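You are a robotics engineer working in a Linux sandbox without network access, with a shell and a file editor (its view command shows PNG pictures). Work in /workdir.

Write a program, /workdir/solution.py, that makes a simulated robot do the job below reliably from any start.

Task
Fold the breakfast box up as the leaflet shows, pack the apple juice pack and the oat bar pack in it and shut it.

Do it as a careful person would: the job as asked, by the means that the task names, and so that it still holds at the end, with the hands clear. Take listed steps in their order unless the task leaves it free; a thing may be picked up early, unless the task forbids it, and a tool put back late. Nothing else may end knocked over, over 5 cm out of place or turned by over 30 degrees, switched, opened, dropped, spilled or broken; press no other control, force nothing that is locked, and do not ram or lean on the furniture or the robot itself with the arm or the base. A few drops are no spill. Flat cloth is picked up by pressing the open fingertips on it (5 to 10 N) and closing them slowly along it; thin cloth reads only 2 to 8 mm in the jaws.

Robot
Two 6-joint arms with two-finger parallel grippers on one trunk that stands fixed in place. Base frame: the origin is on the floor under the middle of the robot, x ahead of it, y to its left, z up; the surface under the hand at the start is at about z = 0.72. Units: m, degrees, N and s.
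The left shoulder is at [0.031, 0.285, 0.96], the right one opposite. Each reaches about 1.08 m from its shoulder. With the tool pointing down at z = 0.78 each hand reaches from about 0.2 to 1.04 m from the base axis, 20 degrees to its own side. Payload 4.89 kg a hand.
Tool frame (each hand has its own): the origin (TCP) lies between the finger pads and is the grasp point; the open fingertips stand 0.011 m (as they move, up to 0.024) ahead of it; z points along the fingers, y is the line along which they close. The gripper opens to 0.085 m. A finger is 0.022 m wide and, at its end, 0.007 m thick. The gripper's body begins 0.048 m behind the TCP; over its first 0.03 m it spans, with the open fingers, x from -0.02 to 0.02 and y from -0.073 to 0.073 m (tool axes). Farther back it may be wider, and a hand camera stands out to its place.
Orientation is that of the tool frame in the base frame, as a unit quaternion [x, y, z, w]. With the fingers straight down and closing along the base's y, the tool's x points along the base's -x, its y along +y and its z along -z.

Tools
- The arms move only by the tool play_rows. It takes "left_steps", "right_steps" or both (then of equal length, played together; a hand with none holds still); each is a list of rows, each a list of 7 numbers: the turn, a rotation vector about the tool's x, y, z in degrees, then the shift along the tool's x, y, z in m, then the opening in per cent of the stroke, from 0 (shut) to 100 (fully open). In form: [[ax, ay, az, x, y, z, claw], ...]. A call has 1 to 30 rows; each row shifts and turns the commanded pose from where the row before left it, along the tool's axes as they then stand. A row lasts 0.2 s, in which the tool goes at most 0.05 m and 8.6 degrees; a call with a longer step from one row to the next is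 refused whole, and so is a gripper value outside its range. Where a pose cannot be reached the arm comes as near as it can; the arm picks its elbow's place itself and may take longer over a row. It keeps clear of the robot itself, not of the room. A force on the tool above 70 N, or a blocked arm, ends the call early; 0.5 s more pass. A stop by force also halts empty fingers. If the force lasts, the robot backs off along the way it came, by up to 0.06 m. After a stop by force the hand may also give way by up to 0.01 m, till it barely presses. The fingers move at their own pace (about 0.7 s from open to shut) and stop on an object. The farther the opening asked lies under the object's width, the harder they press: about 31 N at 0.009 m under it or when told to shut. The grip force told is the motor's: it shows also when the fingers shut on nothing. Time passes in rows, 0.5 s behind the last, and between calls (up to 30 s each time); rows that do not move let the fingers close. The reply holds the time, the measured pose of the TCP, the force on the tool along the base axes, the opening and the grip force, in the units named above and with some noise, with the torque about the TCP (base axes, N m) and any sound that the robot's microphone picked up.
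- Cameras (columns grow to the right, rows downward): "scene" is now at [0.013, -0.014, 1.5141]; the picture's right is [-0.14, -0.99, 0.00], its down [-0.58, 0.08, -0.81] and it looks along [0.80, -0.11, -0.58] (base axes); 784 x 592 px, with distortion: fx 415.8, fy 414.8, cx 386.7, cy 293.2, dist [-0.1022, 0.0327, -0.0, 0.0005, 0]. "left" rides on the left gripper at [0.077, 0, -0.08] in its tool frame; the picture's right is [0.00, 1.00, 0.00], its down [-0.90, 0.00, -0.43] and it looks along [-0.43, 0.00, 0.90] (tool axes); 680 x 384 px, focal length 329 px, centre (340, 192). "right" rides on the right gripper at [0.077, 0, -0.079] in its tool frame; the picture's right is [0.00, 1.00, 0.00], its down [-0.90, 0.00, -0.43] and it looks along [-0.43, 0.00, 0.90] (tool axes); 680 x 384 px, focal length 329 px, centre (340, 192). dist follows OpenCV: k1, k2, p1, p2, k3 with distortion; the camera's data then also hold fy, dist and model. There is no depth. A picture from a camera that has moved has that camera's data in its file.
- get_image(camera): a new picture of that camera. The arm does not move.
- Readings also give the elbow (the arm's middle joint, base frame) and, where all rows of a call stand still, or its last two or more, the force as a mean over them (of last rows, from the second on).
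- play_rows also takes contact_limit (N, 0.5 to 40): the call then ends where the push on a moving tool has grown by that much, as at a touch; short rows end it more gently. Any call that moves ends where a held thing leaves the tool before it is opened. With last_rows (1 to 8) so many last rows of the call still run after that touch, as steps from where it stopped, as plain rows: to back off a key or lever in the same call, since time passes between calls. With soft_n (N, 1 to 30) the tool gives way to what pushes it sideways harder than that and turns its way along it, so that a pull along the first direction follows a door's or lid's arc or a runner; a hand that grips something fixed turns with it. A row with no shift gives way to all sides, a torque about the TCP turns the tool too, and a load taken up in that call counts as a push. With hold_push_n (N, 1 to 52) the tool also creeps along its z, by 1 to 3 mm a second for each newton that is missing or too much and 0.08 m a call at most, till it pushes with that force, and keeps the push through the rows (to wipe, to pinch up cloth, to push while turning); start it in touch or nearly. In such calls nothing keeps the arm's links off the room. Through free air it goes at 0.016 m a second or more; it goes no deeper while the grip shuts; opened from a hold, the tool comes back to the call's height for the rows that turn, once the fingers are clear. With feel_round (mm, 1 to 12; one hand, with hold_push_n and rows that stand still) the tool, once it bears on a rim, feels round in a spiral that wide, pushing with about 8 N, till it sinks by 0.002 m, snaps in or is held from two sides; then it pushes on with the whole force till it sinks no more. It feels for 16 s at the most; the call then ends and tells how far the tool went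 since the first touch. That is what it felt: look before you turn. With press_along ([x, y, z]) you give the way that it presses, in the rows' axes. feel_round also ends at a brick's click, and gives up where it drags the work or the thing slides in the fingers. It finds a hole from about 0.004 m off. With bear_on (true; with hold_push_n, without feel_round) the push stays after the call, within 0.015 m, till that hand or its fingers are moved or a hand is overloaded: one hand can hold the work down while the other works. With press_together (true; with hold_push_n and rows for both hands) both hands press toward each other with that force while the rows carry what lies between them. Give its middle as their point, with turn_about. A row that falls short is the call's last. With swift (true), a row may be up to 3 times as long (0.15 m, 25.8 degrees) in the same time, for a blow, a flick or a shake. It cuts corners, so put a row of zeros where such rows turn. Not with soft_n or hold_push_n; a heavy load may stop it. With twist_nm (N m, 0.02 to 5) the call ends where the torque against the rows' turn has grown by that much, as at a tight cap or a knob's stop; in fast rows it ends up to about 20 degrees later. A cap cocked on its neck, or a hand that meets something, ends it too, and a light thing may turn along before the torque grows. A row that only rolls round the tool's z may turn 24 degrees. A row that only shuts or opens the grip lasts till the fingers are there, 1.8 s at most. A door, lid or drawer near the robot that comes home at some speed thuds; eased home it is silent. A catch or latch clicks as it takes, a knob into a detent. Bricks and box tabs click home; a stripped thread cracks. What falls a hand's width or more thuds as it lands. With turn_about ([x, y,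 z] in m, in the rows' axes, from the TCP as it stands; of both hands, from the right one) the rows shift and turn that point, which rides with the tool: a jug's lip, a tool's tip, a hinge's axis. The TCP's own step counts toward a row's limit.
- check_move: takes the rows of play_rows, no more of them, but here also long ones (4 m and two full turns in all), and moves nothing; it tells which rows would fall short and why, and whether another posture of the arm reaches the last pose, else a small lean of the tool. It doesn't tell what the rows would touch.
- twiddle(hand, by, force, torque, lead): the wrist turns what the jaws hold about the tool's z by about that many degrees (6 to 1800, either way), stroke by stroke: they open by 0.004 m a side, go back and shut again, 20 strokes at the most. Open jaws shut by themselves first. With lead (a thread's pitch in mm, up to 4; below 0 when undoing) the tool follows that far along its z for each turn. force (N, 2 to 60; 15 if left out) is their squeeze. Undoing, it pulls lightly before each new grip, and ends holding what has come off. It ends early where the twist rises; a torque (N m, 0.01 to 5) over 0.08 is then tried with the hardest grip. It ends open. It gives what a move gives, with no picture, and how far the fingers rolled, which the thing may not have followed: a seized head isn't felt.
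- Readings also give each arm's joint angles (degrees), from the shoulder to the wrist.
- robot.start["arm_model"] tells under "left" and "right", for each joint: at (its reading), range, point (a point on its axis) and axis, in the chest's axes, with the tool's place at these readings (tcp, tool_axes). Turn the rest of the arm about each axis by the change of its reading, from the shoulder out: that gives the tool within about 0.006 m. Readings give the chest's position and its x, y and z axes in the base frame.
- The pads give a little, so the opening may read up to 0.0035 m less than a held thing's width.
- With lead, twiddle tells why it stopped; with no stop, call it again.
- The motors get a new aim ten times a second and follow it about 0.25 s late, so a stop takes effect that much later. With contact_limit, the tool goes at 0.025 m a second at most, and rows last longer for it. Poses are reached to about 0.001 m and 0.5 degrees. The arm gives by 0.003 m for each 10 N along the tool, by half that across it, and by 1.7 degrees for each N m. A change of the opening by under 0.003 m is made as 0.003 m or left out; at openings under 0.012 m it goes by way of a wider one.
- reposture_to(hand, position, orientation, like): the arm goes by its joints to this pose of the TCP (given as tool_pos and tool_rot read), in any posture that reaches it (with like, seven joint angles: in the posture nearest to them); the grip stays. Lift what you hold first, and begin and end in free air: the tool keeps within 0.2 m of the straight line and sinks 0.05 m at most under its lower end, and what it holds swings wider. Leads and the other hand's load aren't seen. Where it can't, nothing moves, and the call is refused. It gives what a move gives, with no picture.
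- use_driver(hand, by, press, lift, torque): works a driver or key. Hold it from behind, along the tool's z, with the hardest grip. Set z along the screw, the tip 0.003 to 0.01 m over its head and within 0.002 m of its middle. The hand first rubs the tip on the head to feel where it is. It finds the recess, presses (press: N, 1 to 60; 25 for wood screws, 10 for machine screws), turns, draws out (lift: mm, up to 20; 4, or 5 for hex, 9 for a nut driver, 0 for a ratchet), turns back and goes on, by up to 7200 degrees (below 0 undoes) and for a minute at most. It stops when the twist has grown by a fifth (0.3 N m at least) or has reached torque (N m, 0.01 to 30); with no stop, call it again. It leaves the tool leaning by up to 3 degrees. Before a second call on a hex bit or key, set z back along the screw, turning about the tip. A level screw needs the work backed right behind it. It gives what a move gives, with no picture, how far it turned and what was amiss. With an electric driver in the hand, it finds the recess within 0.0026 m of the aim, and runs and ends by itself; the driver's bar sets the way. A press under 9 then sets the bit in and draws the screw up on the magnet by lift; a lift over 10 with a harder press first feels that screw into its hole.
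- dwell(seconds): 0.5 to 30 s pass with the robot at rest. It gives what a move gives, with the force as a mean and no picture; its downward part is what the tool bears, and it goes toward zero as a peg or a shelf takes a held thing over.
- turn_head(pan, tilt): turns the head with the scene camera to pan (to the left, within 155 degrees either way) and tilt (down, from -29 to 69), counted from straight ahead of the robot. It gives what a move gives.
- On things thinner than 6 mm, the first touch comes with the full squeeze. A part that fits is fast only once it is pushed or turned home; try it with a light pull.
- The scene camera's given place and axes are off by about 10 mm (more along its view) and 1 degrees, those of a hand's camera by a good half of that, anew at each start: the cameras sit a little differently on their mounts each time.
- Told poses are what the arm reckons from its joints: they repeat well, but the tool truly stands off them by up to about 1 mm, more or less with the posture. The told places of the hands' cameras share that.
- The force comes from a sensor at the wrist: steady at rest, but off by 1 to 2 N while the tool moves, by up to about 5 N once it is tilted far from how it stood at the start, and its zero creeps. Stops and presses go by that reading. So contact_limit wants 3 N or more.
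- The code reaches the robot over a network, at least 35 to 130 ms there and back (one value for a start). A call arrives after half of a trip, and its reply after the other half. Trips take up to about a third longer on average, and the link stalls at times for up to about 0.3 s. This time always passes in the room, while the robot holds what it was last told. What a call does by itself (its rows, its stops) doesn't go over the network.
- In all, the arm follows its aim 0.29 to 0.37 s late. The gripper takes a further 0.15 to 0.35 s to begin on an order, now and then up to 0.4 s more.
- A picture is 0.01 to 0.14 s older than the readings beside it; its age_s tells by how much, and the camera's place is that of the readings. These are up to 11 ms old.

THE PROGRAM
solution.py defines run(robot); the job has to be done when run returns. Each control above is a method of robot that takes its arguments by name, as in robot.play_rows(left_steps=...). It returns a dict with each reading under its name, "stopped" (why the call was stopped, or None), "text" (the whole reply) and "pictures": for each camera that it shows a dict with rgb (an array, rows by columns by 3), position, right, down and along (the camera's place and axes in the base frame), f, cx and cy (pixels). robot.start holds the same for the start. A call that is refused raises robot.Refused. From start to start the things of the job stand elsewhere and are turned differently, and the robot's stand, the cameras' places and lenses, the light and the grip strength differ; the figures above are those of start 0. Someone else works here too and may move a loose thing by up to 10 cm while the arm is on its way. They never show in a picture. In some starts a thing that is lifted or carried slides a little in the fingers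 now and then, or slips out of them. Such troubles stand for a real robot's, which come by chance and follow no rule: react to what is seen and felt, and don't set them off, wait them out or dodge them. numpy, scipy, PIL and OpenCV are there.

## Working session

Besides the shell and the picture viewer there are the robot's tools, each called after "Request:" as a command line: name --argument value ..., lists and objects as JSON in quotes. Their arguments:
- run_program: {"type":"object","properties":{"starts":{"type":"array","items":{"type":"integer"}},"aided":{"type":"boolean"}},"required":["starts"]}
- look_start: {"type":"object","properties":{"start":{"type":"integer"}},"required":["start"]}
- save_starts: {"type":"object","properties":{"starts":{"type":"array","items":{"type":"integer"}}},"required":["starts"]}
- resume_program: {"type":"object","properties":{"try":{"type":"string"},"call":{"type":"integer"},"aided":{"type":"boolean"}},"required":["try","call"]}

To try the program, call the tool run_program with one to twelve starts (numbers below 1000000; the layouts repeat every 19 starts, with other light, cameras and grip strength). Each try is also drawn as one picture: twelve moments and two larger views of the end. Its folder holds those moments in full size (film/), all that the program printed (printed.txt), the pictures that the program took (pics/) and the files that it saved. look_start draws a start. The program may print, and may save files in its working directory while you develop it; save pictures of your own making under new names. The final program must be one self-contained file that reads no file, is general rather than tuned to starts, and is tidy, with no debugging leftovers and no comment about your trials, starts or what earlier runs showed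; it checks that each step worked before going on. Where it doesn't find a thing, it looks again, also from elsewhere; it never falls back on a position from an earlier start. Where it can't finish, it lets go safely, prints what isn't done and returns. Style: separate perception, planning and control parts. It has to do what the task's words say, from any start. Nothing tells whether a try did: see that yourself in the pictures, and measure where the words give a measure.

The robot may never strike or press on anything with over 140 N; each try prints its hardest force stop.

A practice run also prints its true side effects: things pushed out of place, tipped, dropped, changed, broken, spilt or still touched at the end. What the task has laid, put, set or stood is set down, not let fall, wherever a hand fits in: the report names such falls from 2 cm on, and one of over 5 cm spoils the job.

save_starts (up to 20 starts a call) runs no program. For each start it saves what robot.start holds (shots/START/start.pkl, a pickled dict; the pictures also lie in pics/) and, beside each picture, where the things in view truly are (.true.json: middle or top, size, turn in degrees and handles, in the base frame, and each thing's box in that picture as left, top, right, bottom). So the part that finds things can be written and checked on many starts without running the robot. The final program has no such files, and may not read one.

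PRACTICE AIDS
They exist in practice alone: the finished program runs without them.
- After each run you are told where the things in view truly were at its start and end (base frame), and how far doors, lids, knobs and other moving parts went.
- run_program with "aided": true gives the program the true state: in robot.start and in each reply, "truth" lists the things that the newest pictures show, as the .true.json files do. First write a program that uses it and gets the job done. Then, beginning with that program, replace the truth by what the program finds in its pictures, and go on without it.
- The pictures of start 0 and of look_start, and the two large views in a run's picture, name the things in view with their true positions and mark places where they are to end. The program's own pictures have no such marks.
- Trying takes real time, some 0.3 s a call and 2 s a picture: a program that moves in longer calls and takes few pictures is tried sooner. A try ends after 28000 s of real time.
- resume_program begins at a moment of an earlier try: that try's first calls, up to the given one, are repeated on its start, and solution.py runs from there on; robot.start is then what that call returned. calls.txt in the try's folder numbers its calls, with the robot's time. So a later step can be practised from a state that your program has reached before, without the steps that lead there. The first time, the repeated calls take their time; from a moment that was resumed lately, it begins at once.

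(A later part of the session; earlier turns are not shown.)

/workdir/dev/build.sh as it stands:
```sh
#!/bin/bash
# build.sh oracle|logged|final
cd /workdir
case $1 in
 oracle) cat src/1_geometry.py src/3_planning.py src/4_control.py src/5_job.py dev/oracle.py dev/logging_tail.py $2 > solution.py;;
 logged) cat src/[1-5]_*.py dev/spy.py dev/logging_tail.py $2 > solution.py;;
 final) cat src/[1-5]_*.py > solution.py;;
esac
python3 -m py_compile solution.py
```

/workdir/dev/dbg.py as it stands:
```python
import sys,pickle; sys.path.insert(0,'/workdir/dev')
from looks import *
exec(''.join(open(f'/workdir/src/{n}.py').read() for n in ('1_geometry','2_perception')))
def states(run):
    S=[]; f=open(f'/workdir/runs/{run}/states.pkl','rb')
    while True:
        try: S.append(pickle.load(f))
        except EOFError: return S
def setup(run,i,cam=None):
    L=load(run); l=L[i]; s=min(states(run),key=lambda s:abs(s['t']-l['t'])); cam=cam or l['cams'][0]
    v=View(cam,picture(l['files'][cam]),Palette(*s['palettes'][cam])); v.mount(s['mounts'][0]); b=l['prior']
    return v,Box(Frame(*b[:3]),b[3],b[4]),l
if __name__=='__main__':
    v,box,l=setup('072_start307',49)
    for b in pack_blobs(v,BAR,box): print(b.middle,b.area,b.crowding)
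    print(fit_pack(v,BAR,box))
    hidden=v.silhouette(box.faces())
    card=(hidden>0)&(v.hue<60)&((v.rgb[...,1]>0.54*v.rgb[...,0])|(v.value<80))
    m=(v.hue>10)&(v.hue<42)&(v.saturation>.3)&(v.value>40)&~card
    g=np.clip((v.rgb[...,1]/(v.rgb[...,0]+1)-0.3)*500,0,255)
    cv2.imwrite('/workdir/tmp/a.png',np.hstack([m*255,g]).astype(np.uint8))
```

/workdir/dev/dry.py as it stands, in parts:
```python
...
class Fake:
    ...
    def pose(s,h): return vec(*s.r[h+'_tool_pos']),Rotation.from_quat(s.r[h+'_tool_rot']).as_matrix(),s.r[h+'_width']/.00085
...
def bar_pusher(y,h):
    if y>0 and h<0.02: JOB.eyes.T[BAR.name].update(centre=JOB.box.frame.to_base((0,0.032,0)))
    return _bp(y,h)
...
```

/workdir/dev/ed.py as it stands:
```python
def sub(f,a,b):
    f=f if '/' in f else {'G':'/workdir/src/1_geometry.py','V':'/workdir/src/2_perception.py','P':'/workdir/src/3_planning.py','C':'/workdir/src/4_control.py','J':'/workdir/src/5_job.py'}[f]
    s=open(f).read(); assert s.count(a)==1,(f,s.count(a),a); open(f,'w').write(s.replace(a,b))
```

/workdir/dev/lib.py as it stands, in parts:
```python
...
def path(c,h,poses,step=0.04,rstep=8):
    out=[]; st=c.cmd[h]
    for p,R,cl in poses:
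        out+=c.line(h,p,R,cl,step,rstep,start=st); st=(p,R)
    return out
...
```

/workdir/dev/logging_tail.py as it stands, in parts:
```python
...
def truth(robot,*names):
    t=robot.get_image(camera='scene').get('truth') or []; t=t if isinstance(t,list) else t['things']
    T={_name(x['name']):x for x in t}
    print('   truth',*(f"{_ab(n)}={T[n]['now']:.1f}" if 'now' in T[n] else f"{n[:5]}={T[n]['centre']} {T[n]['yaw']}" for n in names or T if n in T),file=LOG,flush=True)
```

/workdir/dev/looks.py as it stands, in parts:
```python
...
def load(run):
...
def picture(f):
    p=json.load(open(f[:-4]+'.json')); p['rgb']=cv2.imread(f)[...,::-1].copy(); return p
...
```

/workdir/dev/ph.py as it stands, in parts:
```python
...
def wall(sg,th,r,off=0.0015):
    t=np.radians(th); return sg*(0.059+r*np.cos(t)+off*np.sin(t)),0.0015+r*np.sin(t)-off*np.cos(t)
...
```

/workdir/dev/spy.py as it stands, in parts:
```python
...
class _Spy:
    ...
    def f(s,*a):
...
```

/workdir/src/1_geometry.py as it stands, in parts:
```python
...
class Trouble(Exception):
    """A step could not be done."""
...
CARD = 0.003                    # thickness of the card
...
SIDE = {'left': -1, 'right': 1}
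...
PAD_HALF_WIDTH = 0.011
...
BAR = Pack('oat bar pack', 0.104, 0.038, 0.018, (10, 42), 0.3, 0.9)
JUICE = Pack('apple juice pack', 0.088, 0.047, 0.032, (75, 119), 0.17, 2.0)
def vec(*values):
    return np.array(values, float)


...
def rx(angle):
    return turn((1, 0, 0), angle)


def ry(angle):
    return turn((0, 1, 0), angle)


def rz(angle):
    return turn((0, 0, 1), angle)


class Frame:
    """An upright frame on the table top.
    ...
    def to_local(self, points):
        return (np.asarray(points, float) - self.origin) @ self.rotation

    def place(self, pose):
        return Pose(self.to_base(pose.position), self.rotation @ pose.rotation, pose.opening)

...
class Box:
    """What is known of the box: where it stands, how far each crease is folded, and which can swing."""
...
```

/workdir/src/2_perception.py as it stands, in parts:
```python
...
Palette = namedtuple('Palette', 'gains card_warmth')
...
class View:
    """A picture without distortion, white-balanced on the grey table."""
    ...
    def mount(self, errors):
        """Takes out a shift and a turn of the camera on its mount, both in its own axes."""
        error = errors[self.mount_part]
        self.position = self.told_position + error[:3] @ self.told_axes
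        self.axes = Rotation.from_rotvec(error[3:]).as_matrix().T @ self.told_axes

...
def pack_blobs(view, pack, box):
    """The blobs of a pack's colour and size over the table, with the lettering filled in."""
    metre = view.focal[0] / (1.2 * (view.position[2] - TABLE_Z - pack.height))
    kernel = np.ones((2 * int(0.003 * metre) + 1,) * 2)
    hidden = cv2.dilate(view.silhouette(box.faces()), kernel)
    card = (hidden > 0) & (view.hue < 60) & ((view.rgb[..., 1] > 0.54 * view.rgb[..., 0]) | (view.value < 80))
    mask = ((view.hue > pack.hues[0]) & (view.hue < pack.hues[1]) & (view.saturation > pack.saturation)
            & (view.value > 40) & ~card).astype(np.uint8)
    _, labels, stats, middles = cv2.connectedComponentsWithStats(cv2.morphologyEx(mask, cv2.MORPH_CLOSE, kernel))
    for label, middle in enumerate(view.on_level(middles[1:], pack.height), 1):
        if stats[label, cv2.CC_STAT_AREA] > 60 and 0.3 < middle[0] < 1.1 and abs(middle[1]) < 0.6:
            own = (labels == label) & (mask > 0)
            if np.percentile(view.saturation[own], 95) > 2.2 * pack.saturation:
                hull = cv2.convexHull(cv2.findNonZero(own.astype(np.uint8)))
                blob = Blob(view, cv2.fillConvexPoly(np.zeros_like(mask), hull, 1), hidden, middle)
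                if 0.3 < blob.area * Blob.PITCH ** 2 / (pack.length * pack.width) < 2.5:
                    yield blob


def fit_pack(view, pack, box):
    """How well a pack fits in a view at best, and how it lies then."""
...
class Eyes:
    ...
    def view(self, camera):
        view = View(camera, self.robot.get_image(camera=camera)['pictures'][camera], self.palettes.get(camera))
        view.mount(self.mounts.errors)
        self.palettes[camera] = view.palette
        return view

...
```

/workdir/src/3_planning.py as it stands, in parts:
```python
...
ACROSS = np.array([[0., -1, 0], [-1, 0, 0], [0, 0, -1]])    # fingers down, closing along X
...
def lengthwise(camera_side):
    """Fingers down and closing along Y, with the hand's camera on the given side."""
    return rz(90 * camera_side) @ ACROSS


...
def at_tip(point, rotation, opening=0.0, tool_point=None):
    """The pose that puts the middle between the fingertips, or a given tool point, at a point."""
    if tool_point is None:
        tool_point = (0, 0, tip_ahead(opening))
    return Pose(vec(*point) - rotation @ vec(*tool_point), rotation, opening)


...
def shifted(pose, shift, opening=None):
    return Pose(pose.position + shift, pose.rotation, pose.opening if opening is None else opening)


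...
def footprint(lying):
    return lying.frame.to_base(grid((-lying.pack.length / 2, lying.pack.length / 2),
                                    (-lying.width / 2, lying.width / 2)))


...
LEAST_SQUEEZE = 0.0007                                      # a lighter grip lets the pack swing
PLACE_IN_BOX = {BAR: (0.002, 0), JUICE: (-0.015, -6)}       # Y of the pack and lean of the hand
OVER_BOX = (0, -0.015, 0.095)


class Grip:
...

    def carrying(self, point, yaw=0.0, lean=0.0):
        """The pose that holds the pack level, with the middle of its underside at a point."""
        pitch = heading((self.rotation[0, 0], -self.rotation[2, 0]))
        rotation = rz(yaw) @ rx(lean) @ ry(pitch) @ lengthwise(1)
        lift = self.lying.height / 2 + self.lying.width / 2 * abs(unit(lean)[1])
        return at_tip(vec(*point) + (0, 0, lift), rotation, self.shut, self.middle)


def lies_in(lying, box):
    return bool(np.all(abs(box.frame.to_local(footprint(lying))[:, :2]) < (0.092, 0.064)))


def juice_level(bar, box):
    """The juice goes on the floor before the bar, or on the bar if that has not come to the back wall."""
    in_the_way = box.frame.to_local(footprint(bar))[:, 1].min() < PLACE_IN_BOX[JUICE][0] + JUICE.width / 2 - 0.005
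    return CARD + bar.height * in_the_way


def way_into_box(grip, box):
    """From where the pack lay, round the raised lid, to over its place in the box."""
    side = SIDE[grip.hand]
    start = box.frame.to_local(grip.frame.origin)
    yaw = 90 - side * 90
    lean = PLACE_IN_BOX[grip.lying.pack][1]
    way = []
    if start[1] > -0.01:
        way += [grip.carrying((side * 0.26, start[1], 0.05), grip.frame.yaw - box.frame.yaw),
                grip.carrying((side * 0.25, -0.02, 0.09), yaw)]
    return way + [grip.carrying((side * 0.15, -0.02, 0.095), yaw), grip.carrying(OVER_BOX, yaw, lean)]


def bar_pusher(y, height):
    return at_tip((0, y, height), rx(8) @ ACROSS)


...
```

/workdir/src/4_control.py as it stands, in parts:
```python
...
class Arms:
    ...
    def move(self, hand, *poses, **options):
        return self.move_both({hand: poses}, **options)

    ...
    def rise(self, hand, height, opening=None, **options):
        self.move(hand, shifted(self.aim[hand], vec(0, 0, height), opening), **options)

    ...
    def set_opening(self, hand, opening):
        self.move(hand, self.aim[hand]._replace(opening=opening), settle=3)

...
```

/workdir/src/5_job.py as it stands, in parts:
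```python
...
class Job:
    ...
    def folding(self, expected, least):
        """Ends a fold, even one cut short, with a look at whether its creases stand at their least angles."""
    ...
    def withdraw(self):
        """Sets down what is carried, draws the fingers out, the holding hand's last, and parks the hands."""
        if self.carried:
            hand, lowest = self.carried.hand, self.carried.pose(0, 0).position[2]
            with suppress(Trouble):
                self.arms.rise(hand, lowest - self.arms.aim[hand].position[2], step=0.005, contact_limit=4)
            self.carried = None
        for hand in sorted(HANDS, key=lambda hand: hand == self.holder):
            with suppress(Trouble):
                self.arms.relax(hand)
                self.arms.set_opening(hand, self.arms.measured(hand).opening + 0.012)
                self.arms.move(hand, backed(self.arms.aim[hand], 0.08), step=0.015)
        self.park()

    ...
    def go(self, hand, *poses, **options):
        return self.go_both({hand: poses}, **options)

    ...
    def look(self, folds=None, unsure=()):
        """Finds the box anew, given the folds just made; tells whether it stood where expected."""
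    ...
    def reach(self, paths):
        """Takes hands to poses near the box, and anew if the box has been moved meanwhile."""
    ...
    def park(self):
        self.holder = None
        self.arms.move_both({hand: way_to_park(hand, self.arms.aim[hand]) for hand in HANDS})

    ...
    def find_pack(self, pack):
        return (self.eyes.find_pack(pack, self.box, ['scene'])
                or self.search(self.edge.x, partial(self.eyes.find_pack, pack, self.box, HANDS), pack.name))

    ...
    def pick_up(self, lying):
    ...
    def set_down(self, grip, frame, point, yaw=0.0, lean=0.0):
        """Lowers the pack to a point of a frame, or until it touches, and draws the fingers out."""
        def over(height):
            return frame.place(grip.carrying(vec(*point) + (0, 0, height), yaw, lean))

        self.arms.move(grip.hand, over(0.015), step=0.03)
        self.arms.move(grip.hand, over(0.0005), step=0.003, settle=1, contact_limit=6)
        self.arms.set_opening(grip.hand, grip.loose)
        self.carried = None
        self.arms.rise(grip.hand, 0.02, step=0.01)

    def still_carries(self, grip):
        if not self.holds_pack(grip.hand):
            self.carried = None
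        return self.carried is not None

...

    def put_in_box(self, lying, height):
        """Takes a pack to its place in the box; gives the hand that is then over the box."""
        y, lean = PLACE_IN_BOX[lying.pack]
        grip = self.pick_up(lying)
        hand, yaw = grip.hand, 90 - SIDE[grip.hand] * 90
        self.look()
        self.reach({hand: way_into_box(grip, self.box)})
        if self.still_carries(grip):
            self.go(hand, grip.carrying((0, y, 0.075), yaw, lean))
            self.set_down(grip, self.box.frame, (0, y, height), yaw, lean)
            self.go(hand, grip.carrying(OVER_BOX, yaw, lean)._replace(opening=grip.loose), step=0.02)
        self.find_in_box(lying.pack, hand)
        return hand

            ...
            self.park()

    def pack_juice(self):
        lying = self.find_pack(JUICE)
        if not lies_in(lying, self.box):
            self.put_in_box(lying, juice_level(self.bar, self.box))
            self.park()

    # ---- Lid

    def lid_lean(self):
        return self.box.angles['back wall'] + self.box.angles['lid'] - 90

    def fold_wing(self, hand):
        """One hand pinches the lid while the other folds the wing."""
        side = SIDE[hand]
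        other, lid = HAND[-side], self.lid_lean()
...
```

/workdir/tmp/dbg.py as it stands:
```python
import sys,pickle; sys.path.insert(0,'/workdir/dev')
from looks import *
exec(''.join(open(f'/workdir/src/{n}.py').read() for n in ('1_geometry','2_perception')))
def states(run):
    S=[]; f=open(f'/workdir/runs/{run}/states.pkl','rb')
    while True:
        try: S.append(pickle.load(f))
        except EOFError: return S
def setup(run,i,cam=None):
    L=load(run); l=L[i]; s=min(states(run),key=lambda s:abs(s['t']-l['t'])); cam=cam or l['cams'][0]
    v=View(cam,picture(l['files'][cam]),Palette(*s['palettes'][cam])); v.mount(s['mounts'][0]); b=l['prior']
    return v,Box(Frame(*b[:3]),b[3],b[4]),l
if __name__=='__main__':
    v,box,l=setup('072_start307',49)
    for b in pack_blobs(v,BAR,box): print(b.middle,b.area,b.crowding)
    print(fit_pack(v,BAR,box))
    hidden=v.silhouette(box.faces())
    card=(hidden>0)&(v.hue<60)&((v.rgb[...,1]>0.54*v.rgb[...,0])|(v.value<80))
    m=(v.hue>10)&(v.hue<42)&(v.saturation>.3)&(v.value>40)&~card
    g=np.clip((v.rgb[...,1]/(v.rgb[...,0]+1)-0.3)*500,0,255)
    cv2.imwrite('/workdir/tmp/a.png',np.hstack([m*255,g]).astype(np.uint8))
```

Request:
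resume_program --try "072_start305" --call 392 --aided true

```text
start 305: the program ran to its end; ended at 572 s after 23 calls; force stops 0; side effects: togo juice is still touched; togo front is still touched; picture: runs/074_start305/film.png
truly, at the start (base frame, m): breakfast box middle [0.774, -0.029, 0.721], turned 152.0 degrees; apple juice pack middle [0.794, 0.243, 0.736], turned 140.0 degrees; breakfast box inside top [0.772, -0.033, 0.723], turned 152.0 degrees; oat bar pack middle [0.883, -0.341, 0.729], turned 172.0 degrees; green hopper middle [0.74, 0.415, 0.767], turned -83.0 degrees; hopper lid middle [0.635, 0.4, 0.733], turned -80.0 degrees; breakfast box right front ear middle [0.715, 0.107, 0.721], turned to -0.0 degrees (shut 90.0, open 0.0); breakfast box right inner wall middle [0.595, 0.067, 0.721], turned to 0.0 degrees (shut 90.0, open 0.0); breakfast box tuck flap middle [0.645, -0.271, 0.721], turned to -0.0 degrees (shut 90.0, open 0.0); breakfast box right wall top middle [0.628, 0.049, 0.721], turned to 0.0 degrees (shut 90.0, open 0.0); breakfast box right outer wall middle [0.661, 0.031, 0.721], turned to -0.0 degrees (shut 90.0, open 0.0); breakfast box left lid wing middle [0.781, -0.244, 0.721], turned to 0.0 degrees (shut 90.0, open 0.0); breakfast box lid middle [0.687, -0.193, 0.721], turned to -0.0 degrees (shut 90.0, open 0.0); paddle wheel middle [0.631, 0.503, 0.738], turned 8.0 degrees; chute middle [0.73, 0.52, 0.762], turned -85.0 degrees; breakfast box front wall middle [0.818, 0.053, 0.721], turned to 0.0 degrees (shut 90.0, open 0.0)
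truly, at the end (base frame, m): breakfast box middle [0.636, -0.001, 0.721], turned -90.0 degrees; apple juice pack middle [0.621, -0.002, 0.746], turned 90.0 degrees; breakfast box inside top [0.64, -0.001, 0.723], turned -90.0 degrees; oat bar pack middle [0.667, -0.003, 0.732], turned -91.0 degrees; breakfast box front wall middle [0.577, -0.001, 0.756], turned to 90.4 degrees (shut 90.0, open 0.0); breakfast box back wall middle [0.695, -0.001, 0.756], turned to 89.6 degrees (shut 90.0, open 0.0); breakfast box right inner wall middle [0.636, -0.087, 0.756], turned to 85.7 degrees (shut 90.0, open 0.0); breakfast box right front ear middle [0.604, -0.091, 0.754], turned to 89.5 degrees (shut 90.0, open 0.0); breakfast box left inner wall middle [0.637, 0.085, 0.756], turned to 85.7 degrees (shut 90.0, open 0.0); breakfast box right wall top middle [0.636, -0.091, 0.79], turned to 93.7 degrees (shut 90.0, open 0.0); breakfast box right outer wall middle [0.636, -0.095, 0.756], turned to 89.6 degrees (shut 90.0, open 0.0); breakfast box left wall top middle [0.637, 0.089, 0.79], turned to 93.6 degrees (shut 90.0, open 0.0); breakfast box left outer wall middle [0.637, 0.092, 0.756], turned to 89.6 degrees (shut 90.0, open 0.0); breakfast box lid middle [0.727, -0.001, 0.839], turned to -32.6 degrees (shut 90.0, open 0.0); breakfast box right lid wing middle [0.727, -0.109, 0.839], turned to 0.0 degrees (shut 90.0, open 0.0); breakfast box left lid wing middle [0.728, 0.106, 0.839], turned to 0.1 degrees (shut 90.0, open 0.0)
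truly, parts that move: breakfast box right front ear turns from 90 (shut) to 0 (open) degrees: -0 at the start, -0 to 89.5 on the way, 89.5 at the end; breakfast box right inner wall turns from 90 (shut) to 0 (open) degrees: 0 at the start, 0 to 85.7 on the way, 85.7 at the end; breakfast box tuck flap turns from 90 (shut) to 0 (open) degrees: -0 at the start, -0 to 0.4 on the way, 0.4 at the end; breakfast box right wall top turns from 90 (shut) to 0 (open) degrees: 0 at the start, 0 to 93.7 on the way, 93.7 at the end; breakfast box right outer wall turns from 90 (shut) to 0 (open) degrees: -0 at the start, -0 to 89.6 on the way, 89.6 at the end; breakfast box left lid wing turns from 90 (shut) to 0 (open) degrees: 0 at the start, 0 to 0.1 on the way, 0.1 at the end; breakfast box lid turns from 90 (shut) to 0 (open) degrees: -0 at the start, -32.6 to -0 on the way, -32.6 at the end; breakfast box front wall turns from 90 (shut) to 0 (open) degrees: 0 at the start, 0 to 90.7 on the way, 90.4 at the end
0 0.637 tcp [  2.7 -18.1  60.6] [ 1. 31. 12.] [  2. -16.  36.] 6 [0.6, 0.2, -1.7] [0.02, 0.06, -0.01]
1 0.637 tcp [  2.9 -18.   58.9] [ 1. 30. 12.] [  2. -16.  34.] 6 [0.6, 0.4, -1.8] [0.0, 0.05, 0.01]
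2 0.637 tcp [  1.5 -18.1  56.5] [ 1. 30. 12.] [  1. -16.  32.] 6 [0.5, 0.3, -1.6] [-0.01, 0.05, 0.01]
3 0.636 tcp [  1.2 -17.   54.7] [ 1. 31. 12.] [  1. -15.  30.] 6 [0.5, 0.1, -1.5] [0.01, 0.05, 0.0]
4 0.636 tcp [  1.2 -16.8  53.1] [ 2. 31. 12.] [  1. -15.  29.] 6 [0.4, 0.1, -1.6] [0.01, 0.03, 0.0]
5 0.636 tcp [  1.2 -16.7  51.4] [ 2. 31. 12.] [  1. -15.  27.] 6 [1.0, 0.5, 0.8] [0.0, 0.15, -0.01]
6 0.636 tcp [  0.9 -16.6  50.9] [ 2. 31. 12.] [  1. -15.  27.] 5 [0.8, 1.3, 3.2] [-0.02, 0.23, -0.05]
7 0.636 tcp [  1.1 -16.4  50.5] [ 2. 31. 12.] [  1. -15.  26.] 5 [-0.3, 3.6, 7.9] [-0.08, 0.4, -0.14]
```

```bash
cd /workdir && python3 - <<'E'
import sys; sys.path.insert(0,'dev')
from ed import sub
sub('V',"""    card = (hidden > 0) & (view.hue < 60) & ((view.rgb[..., 1] > 0.54 * view.rgb[..., 0]) | (view.value < 80))
""","""    orange = ((view.rgb[..., 1] < 0.56 * view.rgb[..., 0]) | (view.saturation > 0.74)) & (view.value > 80)
    card = (hidden > 0) & (view.hue < 60) & ~orange
""")
sub('P',"""PLACE_IN_BOX = {BAR: (0.002, 0), JUICE: (-0.015, -6)}       # Y of the pack and lean of the hand
OVER_BOX = (0, -0.015, 0.095)
""","""
Place = namedtuple('Place', 'point lean')                   # of a pack's underside, and of the hand toward -Y

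BAR_PLACE = Place((0, 0, CARD), 0)
JUICE_PLACE = Place((0, -0.016, CARD), -7)
OVER_BOX = (0, -0.015, 0.095)
BEFORE_BAR = -0.035                                         # Y of the fingers that push the bar
""")
sub('P',"rotation = rz(yaw) @ rx(lean) @ ry(pitch) @ lengthwise(1)","rotation = rx(lean) @ rz(yaw) @ ry(pitch) @ lengthwise(1)")
sub('P','''def juice_level(bar, box):
    """The juice goes on the floor before the bar, or on the bar if that has not come to the back wall."""
    in_the_way = box.frame.to_local(footprint(bar))[:, 1].min() < PLACE_IN_BOX[JUICE][0] + JUICE.width / 2 - 0.005
    return CARD + bar.height * in_the_way


def way_into_box(grip, box):
''','''def front_of(lying, box):
    return box.frame.to_local(footprint(lying))[:, 1].min()


def juice_place(bar, box):
    """On the floor before the bar, or on the bar if that has not come to the back wall."""
    if front_of(bar, box) > JUICE_PLACE.point[1] + JUICE.width / 2 + 0.002:
        return JUICE_PLACE
    x, y, _ = box.frame.to_local(bar.frame.origin)
    return Place((np.clip(x, -0.03, 0.03), np.clip(y, -0.012, 0.012), CARD + bar.height), 0)


def way_into_box(grip, box, lean):
''')
sub('P',"""    lean = PLACE_IN_BOX[grip.lying.pack][1]
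""","")
sub('P',"return at_tip((0, y, height), rx(8) @ ACROSS)","return at_tip((0, y, height), ACROSS)")
s=open('src/5_job.py').read()
a=s.index("    def put_in_box("); b=s.index("    # ---- Lid")
s=s[:a]+'''    def put_in_box(self, lying, place):
        """Takes a pack to a place in the box, unless it is in the box already; tells how it lies there."""
        if lies_in(lying, self.box):
            return lying
        grip = self.pick_up(lying)
        hand, yaw = grip.hand, 90 - SIDE[grip.hand] * 90
        self.look()
        self.reach({hand: way_into_box(grip, self.box, place.lean)})
        if self.still_carries(grip):
            self.go(hand, grip.carrying((*place.point[:2], 0.075), yaw, place.lean))
            self.set_down(grip, self.box.frame, place.point, yaw, place.lean)
            self.go(hand, grip.carrying(OVER_BOX, yaw, place.lean)._replace(opening=grip.loose), step=0.02)
        return self.find_in_box(lying.pack, hand)

    def find_in_box(self, pack, hand):
        """Makes sure, with the hand that is over the box, that a pack lies in it, and parks the hands."""
        lying = self.eyes.find_pack(pack, self.box, [hand])
        self.park()
        lying = lying or self.find_pack(pack)
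        if not lies_in(lying, self.box):
            raise Trouble(f'the {pack.name} is not in the box')
        return lying

    def pack_bar(self):
        """The bar is pushed to the back wall, which leaves room for the fingers that bring the juice."""
        self.bar = self.put_in_box(self.find_pack(BAR), BAR_PLACE)
        if front_of(self.bar, self.box) > BEFORE_BAR + PAD_HALF_WIDTH:
            self.reach({'right': [bar_pusher(BEFORE_BAR, 0.13)]})
            self.go('right', bar_pusher(BEFORE_BAR, 0.045), step=0.03)
            if self.go('right', bar_pusher(BEFORE_BAR, 0.009), step=0.005, contact_limit=6):
                self.go('right', bar_pusher(0.024, 0.009), step=0.004)
                self.go('right', bar_pusher(0.005, 0.012))
            self.arms.rise('right', 0.05)
            self.go('right', bar_pusher(-0.01, 0.11))
            self.look()
            self.bar = self.find_in_box(BAR, 'right')

    def pack_juice(self):
        self.put_in_box(self.find_pack(JUICE), juice_place(self.bar, self.box))

'''+s[b:]
open('src/5_job.py','w').write(s)
sub('J','''        self.arms.move(grip.hand, over(0.0005), step=0.003, settle=1, contact_limit=6)
        self.arms.set_opening(grip.hand, grip.loose)
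        self.carried = None
        self.arms.rise(grip.hand, 0.02, step=0.01)
''','''        self.lower(grip, over(0.0005))

    def lower(self, grip, pose):
        """After an early touch the hand eases off, so that the opening fingers do not jam."""
        self.carried = None
        if not self.arms.move(grip.hand, pose, step=0.003, settle=1, contact_limit=6):
            self.arms.rise(grip.hand, 0.002)
        self.arms.set_opening(grip.hand, grip.loose)
        self.arms.rise(grip.hand, 0.03, step=0.01)
''')
sub('J','''            hand, lowest = self.carried.hand, self.carried.pose(0, 0).position[2]
            with suppress(Trouble):
                self.arms.rise(hand, lowest - self.arms.aim[hand].position[2], step=0.005, contact_limit=4)
            self.carried = None
''','''            with suppress(Trouble):
                self.lower(self.carried, self.carried.sunk(self.arms.aim[self.carried.hand]))
''')
sub('P','''    def carrying(self, point''','''    def sunk(self, pose):
        """Straight below a pose, with the pack on the table (base frame)."""
        return shifted(pose, vec(0, 0, self.pose(0, 0).position[2] - pose.position[2]))

    def carrying(self, point''')
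E
sed -i 's/job.holder,aim/job.holder,aim/' dev/logging_tail.py; bash dev/build.sh final; python3 dev/dry.py "[0,1,6,18]" 1 2>&1 | tail -30
```

```text
layout 0
   aside apple juice pack [0.702, 0.247, 0.736] -> 0.753 0.248
The box is folded, packed and shut.
   t 568
   margins straddle:1279/r:-9(j3) squeeze:1292/r:2(j3) squeeze:1293/r:2(j3) pick_up:1261/r:1(j3) pick_up:1262/r:1(j3) put_in_box:1336/r:-6(j3) hold_rim:1392/r:18(j3) shut_lid:1416/r:12(j3) shut_lid:1417/r:17(j3)
layout 1
   aside oat bar pack [0.883, -0.34, 0.729] -> 0.904 -0.366
The box is folded, packed and shut.
   t 583
   margins straddle:1279/r:7(j3) put_aside:1322/r:14(j3) set_down:1303/r:14(j3) lower:1309/r:15(j3) lower:1311/r:15(j3) lower:1312/r:14(j3) park:1019/r:1(j3) drag_blank:1062/l:15(j3) slide:1043/l:16(j3) slide:1044/l:16(j3) fold_back_wall:1136/r:5(j3) squeeze:1292/r:15(j3) squeeze:1293/r:15(j3) pick_up:1261/r:15(j3) pick_up:1262/r:14(j3) put_in_box:1336/r:9(j3) fold_wing:1380/l:10(j3) fold_wing:1382/l:12(j3) fold_wing:1383/l:17(j3) fold_wing:1387/l:17(j3) fold_wing:1388/l:11(j3) fold_wing:1380/r:10(j3) fold_wing:1382/r:12(j3) fold_wing:1383/r:17(j3) fold_wing:1387/r:17(j3) fold_wing:1388/r:11(j3) hold_rim:1392/r:1(j3) fold_flap:1403/r:4(j3) fold_flap:1404/r:10(j3) shut_lid:1416/r:-8(j3) shut_lid:1417/r:-1(j3)
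layout 6
The box is folded, packed and shut.
   t 526
   margins fold_front_wall:1173/r:13(j3) fold_ears:1185/r:11(j3) fold_ears:1185/l:11(j3) right_walls:1213/l:15(j3) right_walls:1216/l:17(j3) get_under_side_wall:1220/l:17(j3) fold_side_wall:1198/l:17(j3) right_walls:1213/r:15(j3) right_walls:1216/r:17(j3) get_under_side_wall:1220/r:17(j3) fold_side_wall:1198/r:17(j3) straddle:1279/r:7(j3) squeeze:1292/r:15(j3) squeeze:1293/r:15(j3) pick_up:1261/r:15(j3) pick_up:1262/r:15(j3) put_in_box:1336/r:14(j3)
layout 18
The box is folded, packed and shut.
   t 531
   margins fold_front_wall:1173/r:11(j3) fold_ears:1185/r:11(j3) fold_ears:1185/l:11(j3) right_walls:1213/l:8(j3) right_walls:1214/l:13(j3) right_walls:1215/l:13(j3) right_walls:1216/l:10(j3) get_under_side_wall:1220/l:10(j3) get_under_side_wall:1222/l:11(j3) get_under_side_wall:1223/l:11(j3) fold_side_wall:1198/l:9(j3) right_walls:1213/r:8(j3) right_walls:1214/r:13(j3) right_walls:1215/r:13(j3) right_walls:1216/r:10(j3) get_under_side_wall:1220/r:10(j3) get_under_side_wall:1222/r:11(j3) get_under_side_wall:1223/r:11(j3) fold_side_wall:1198/r:9(j3)
```

```bash
cd /workdir/dev && cat > ev_all_packs.py <<'E'
"""Re-runs the pack finder on all logged looks with truth."""
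import sys; sys.path.insert(0,'/workdir/dev')
from dbg import *
runs=sorted(os.path.basename(os.path.dirname(f)) for f in glob.glob('/workdir/runs/'+sys.argv[1]+'/states.pkl'))
res=[]
for r in runs:
    try: L=load(r); S=states(r)
    except Exception as e: continue
    if not S: continue
    for i,l in enumerate(L):
        if l['kind']!='find_pack' or l.get('pack')!=BAR.name or 'prior' not in l: continue
        t=l['truth'].get(BAR.name); b=l['prior']
        if not t: continue
        s=min(S,key=lambda s:abs(s['t']-l['t'])); box=Box(Frame(*b[:3]),b[3],b[4]); fits=[]
        for cam in l['cams']:
            v=View(cam,picture(l['files'][cam]),Palette(*s['palettes'][cam])); v.mount(s['mounts'][0]); fits.append(fit_pack(v,BAR,box))
        q,ly=max(fits,key=lambda f:f[0]); inb=np.hypot(t['centre'][0]-b[0],t['centre'][1]-b[1])<0.06
        e=np.hypot(ly.frame.x-t['centre'][0],ly.frame.y-t['centre'][1])*1e3 if ly else 99
        res.append((q,e))
        if inb or q<0.82 or e>7: print(r,i,l['cams'],'IN' if inb else '',round(q,2),round(e,1),ly and ly.roll)
print(len(res),np.percentile([q for q,e in res],[0,5,50]).round(2))
E
time python3 ev_all_packs.py "0[67][12]*"
```

```text
061_start100 43 ['right'] IN 0.96 3.0 0
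061_start101 42 ['right'] IN 0.96 2.8 0
061_start103 41 ['right'] IN 0.95 7.0 0
061_start104 5 ['scene']  0.9 9.3 0
061_start105 51 ['right'] IN 0.97 8.3 0
061_start106 60 ['right'] IN 0.95 1.5 0
061_start113 45 ['right'] IN 0.95 8.7 0
072_start304 40 ['scene']  0.9 10.5 0
072_start304 50 ['right'] IN 0.95 2.3 0
072_start304 51 ['right'] IN 0.97 3.2 0
072_start305 15 ['scene']  0.9 8.0 0
072_start305 45 ['scene']  0.9 8.2 0
072_start305 55 ['right'] IN 0.96 2.0 0
072_start305 56 ['right'] IN 0.95 4.5 0
072_start306 30 ['scene']  0.83 7.0 0
072_start306 40 ['right'] IN 0.96 3.1 0
072_start306 41 ['right'] IN 0.96 3.2 0
072_start307 49 ['right'] IN 0.97 0.9 0
072_start307 50 ['scene'] IN 0.0 99 None
072_start307 51 ['left', 'right'] IN 0.92 4.7 0
072_start308 59 ['right'] IN 0.96 2.7 0
072_start308 60 ['right'] IN 0.97 4.5 0
072_start309 44 ['right'] IN 0.96 1.5 0
072_start309 45 ['right'] IN 0.97 3.0 0
153 [0.   0.88 0.97]
real	0m30.832s
user	0m30.695s
sys	0m0.628s
```

```bash
cd /workdir && python3 - <<'E'
import sys; sys.path.insert(0,'dev')
from ed import sub
sub('P',"max(0.078, 0.54 - edge.x)","max(0.074, 0.536 - edge.x)")
sub('J',"""            self.arms.clicks = 0
""","")
sub('J',"""        with self.folding(dict.fromkeys(parts, 90), {parts[0]: 75}):
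""","""        self.arms.clicks = 0
        with self.folding(dict.fromkeys(parts, 90), {parts[0]: 75}):
""")
E
cat > dev/summ.py <<'E'
"""summ.py GLOB : packs in the box, forces and stops of logged runs."""
import json,glob,sys,re,numpy as np
for d in sorted(glob.glob('/workdir/runs/'+sys.argv[1])):
    L=json.load(open(d+'/looks.json')); out=[]; last=None
    for l in L:
        T=l['truth']
        if all(k in T for k in('breakfast box','oat bar pack')):
            b=T['breakfast box']; a=np.radians(b['yaw']); R=np.array([[np.cos(a),np.sin(a)],[-np.sin(a),np.cos(a)]])
            p=R@(np.array(T['oat bar pack']['centre'][:2])-b['centre'][:2])
            j=R@(np.array(T['apple juice pack']['centre'][:2])-b['centre'][:2]) if 'apple juice pack' in T else [9,9]
            if abs(p[0])<0.05 and abs(p[1])<0.06 and T['oat bar pack']['centre'][2]<0.76:
                s=f"{b['centre'][0]:.3f}:{p[1]*1e3:.0f}"+(f"/{j[1]*1e3:.0f}@{(T['apple juice pack']['centre'][2]-.72)*1e3:.0f}" if abs(j[0])<.05 else '')
                if s!=last: out.append(s); last=s
    print(d.split('/')[-1],*out[:5])
    for line in open(d+'/log.txt'):
        if ('stopped' in line and 'held thing left' not in line) or 'short' in line or line.rstrip().endswith(('None','False')) and 'memorise' not in line: print('     ',line.strip()[:190])
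E
bash dev/build.sh logged
```

```text
(no output)
```

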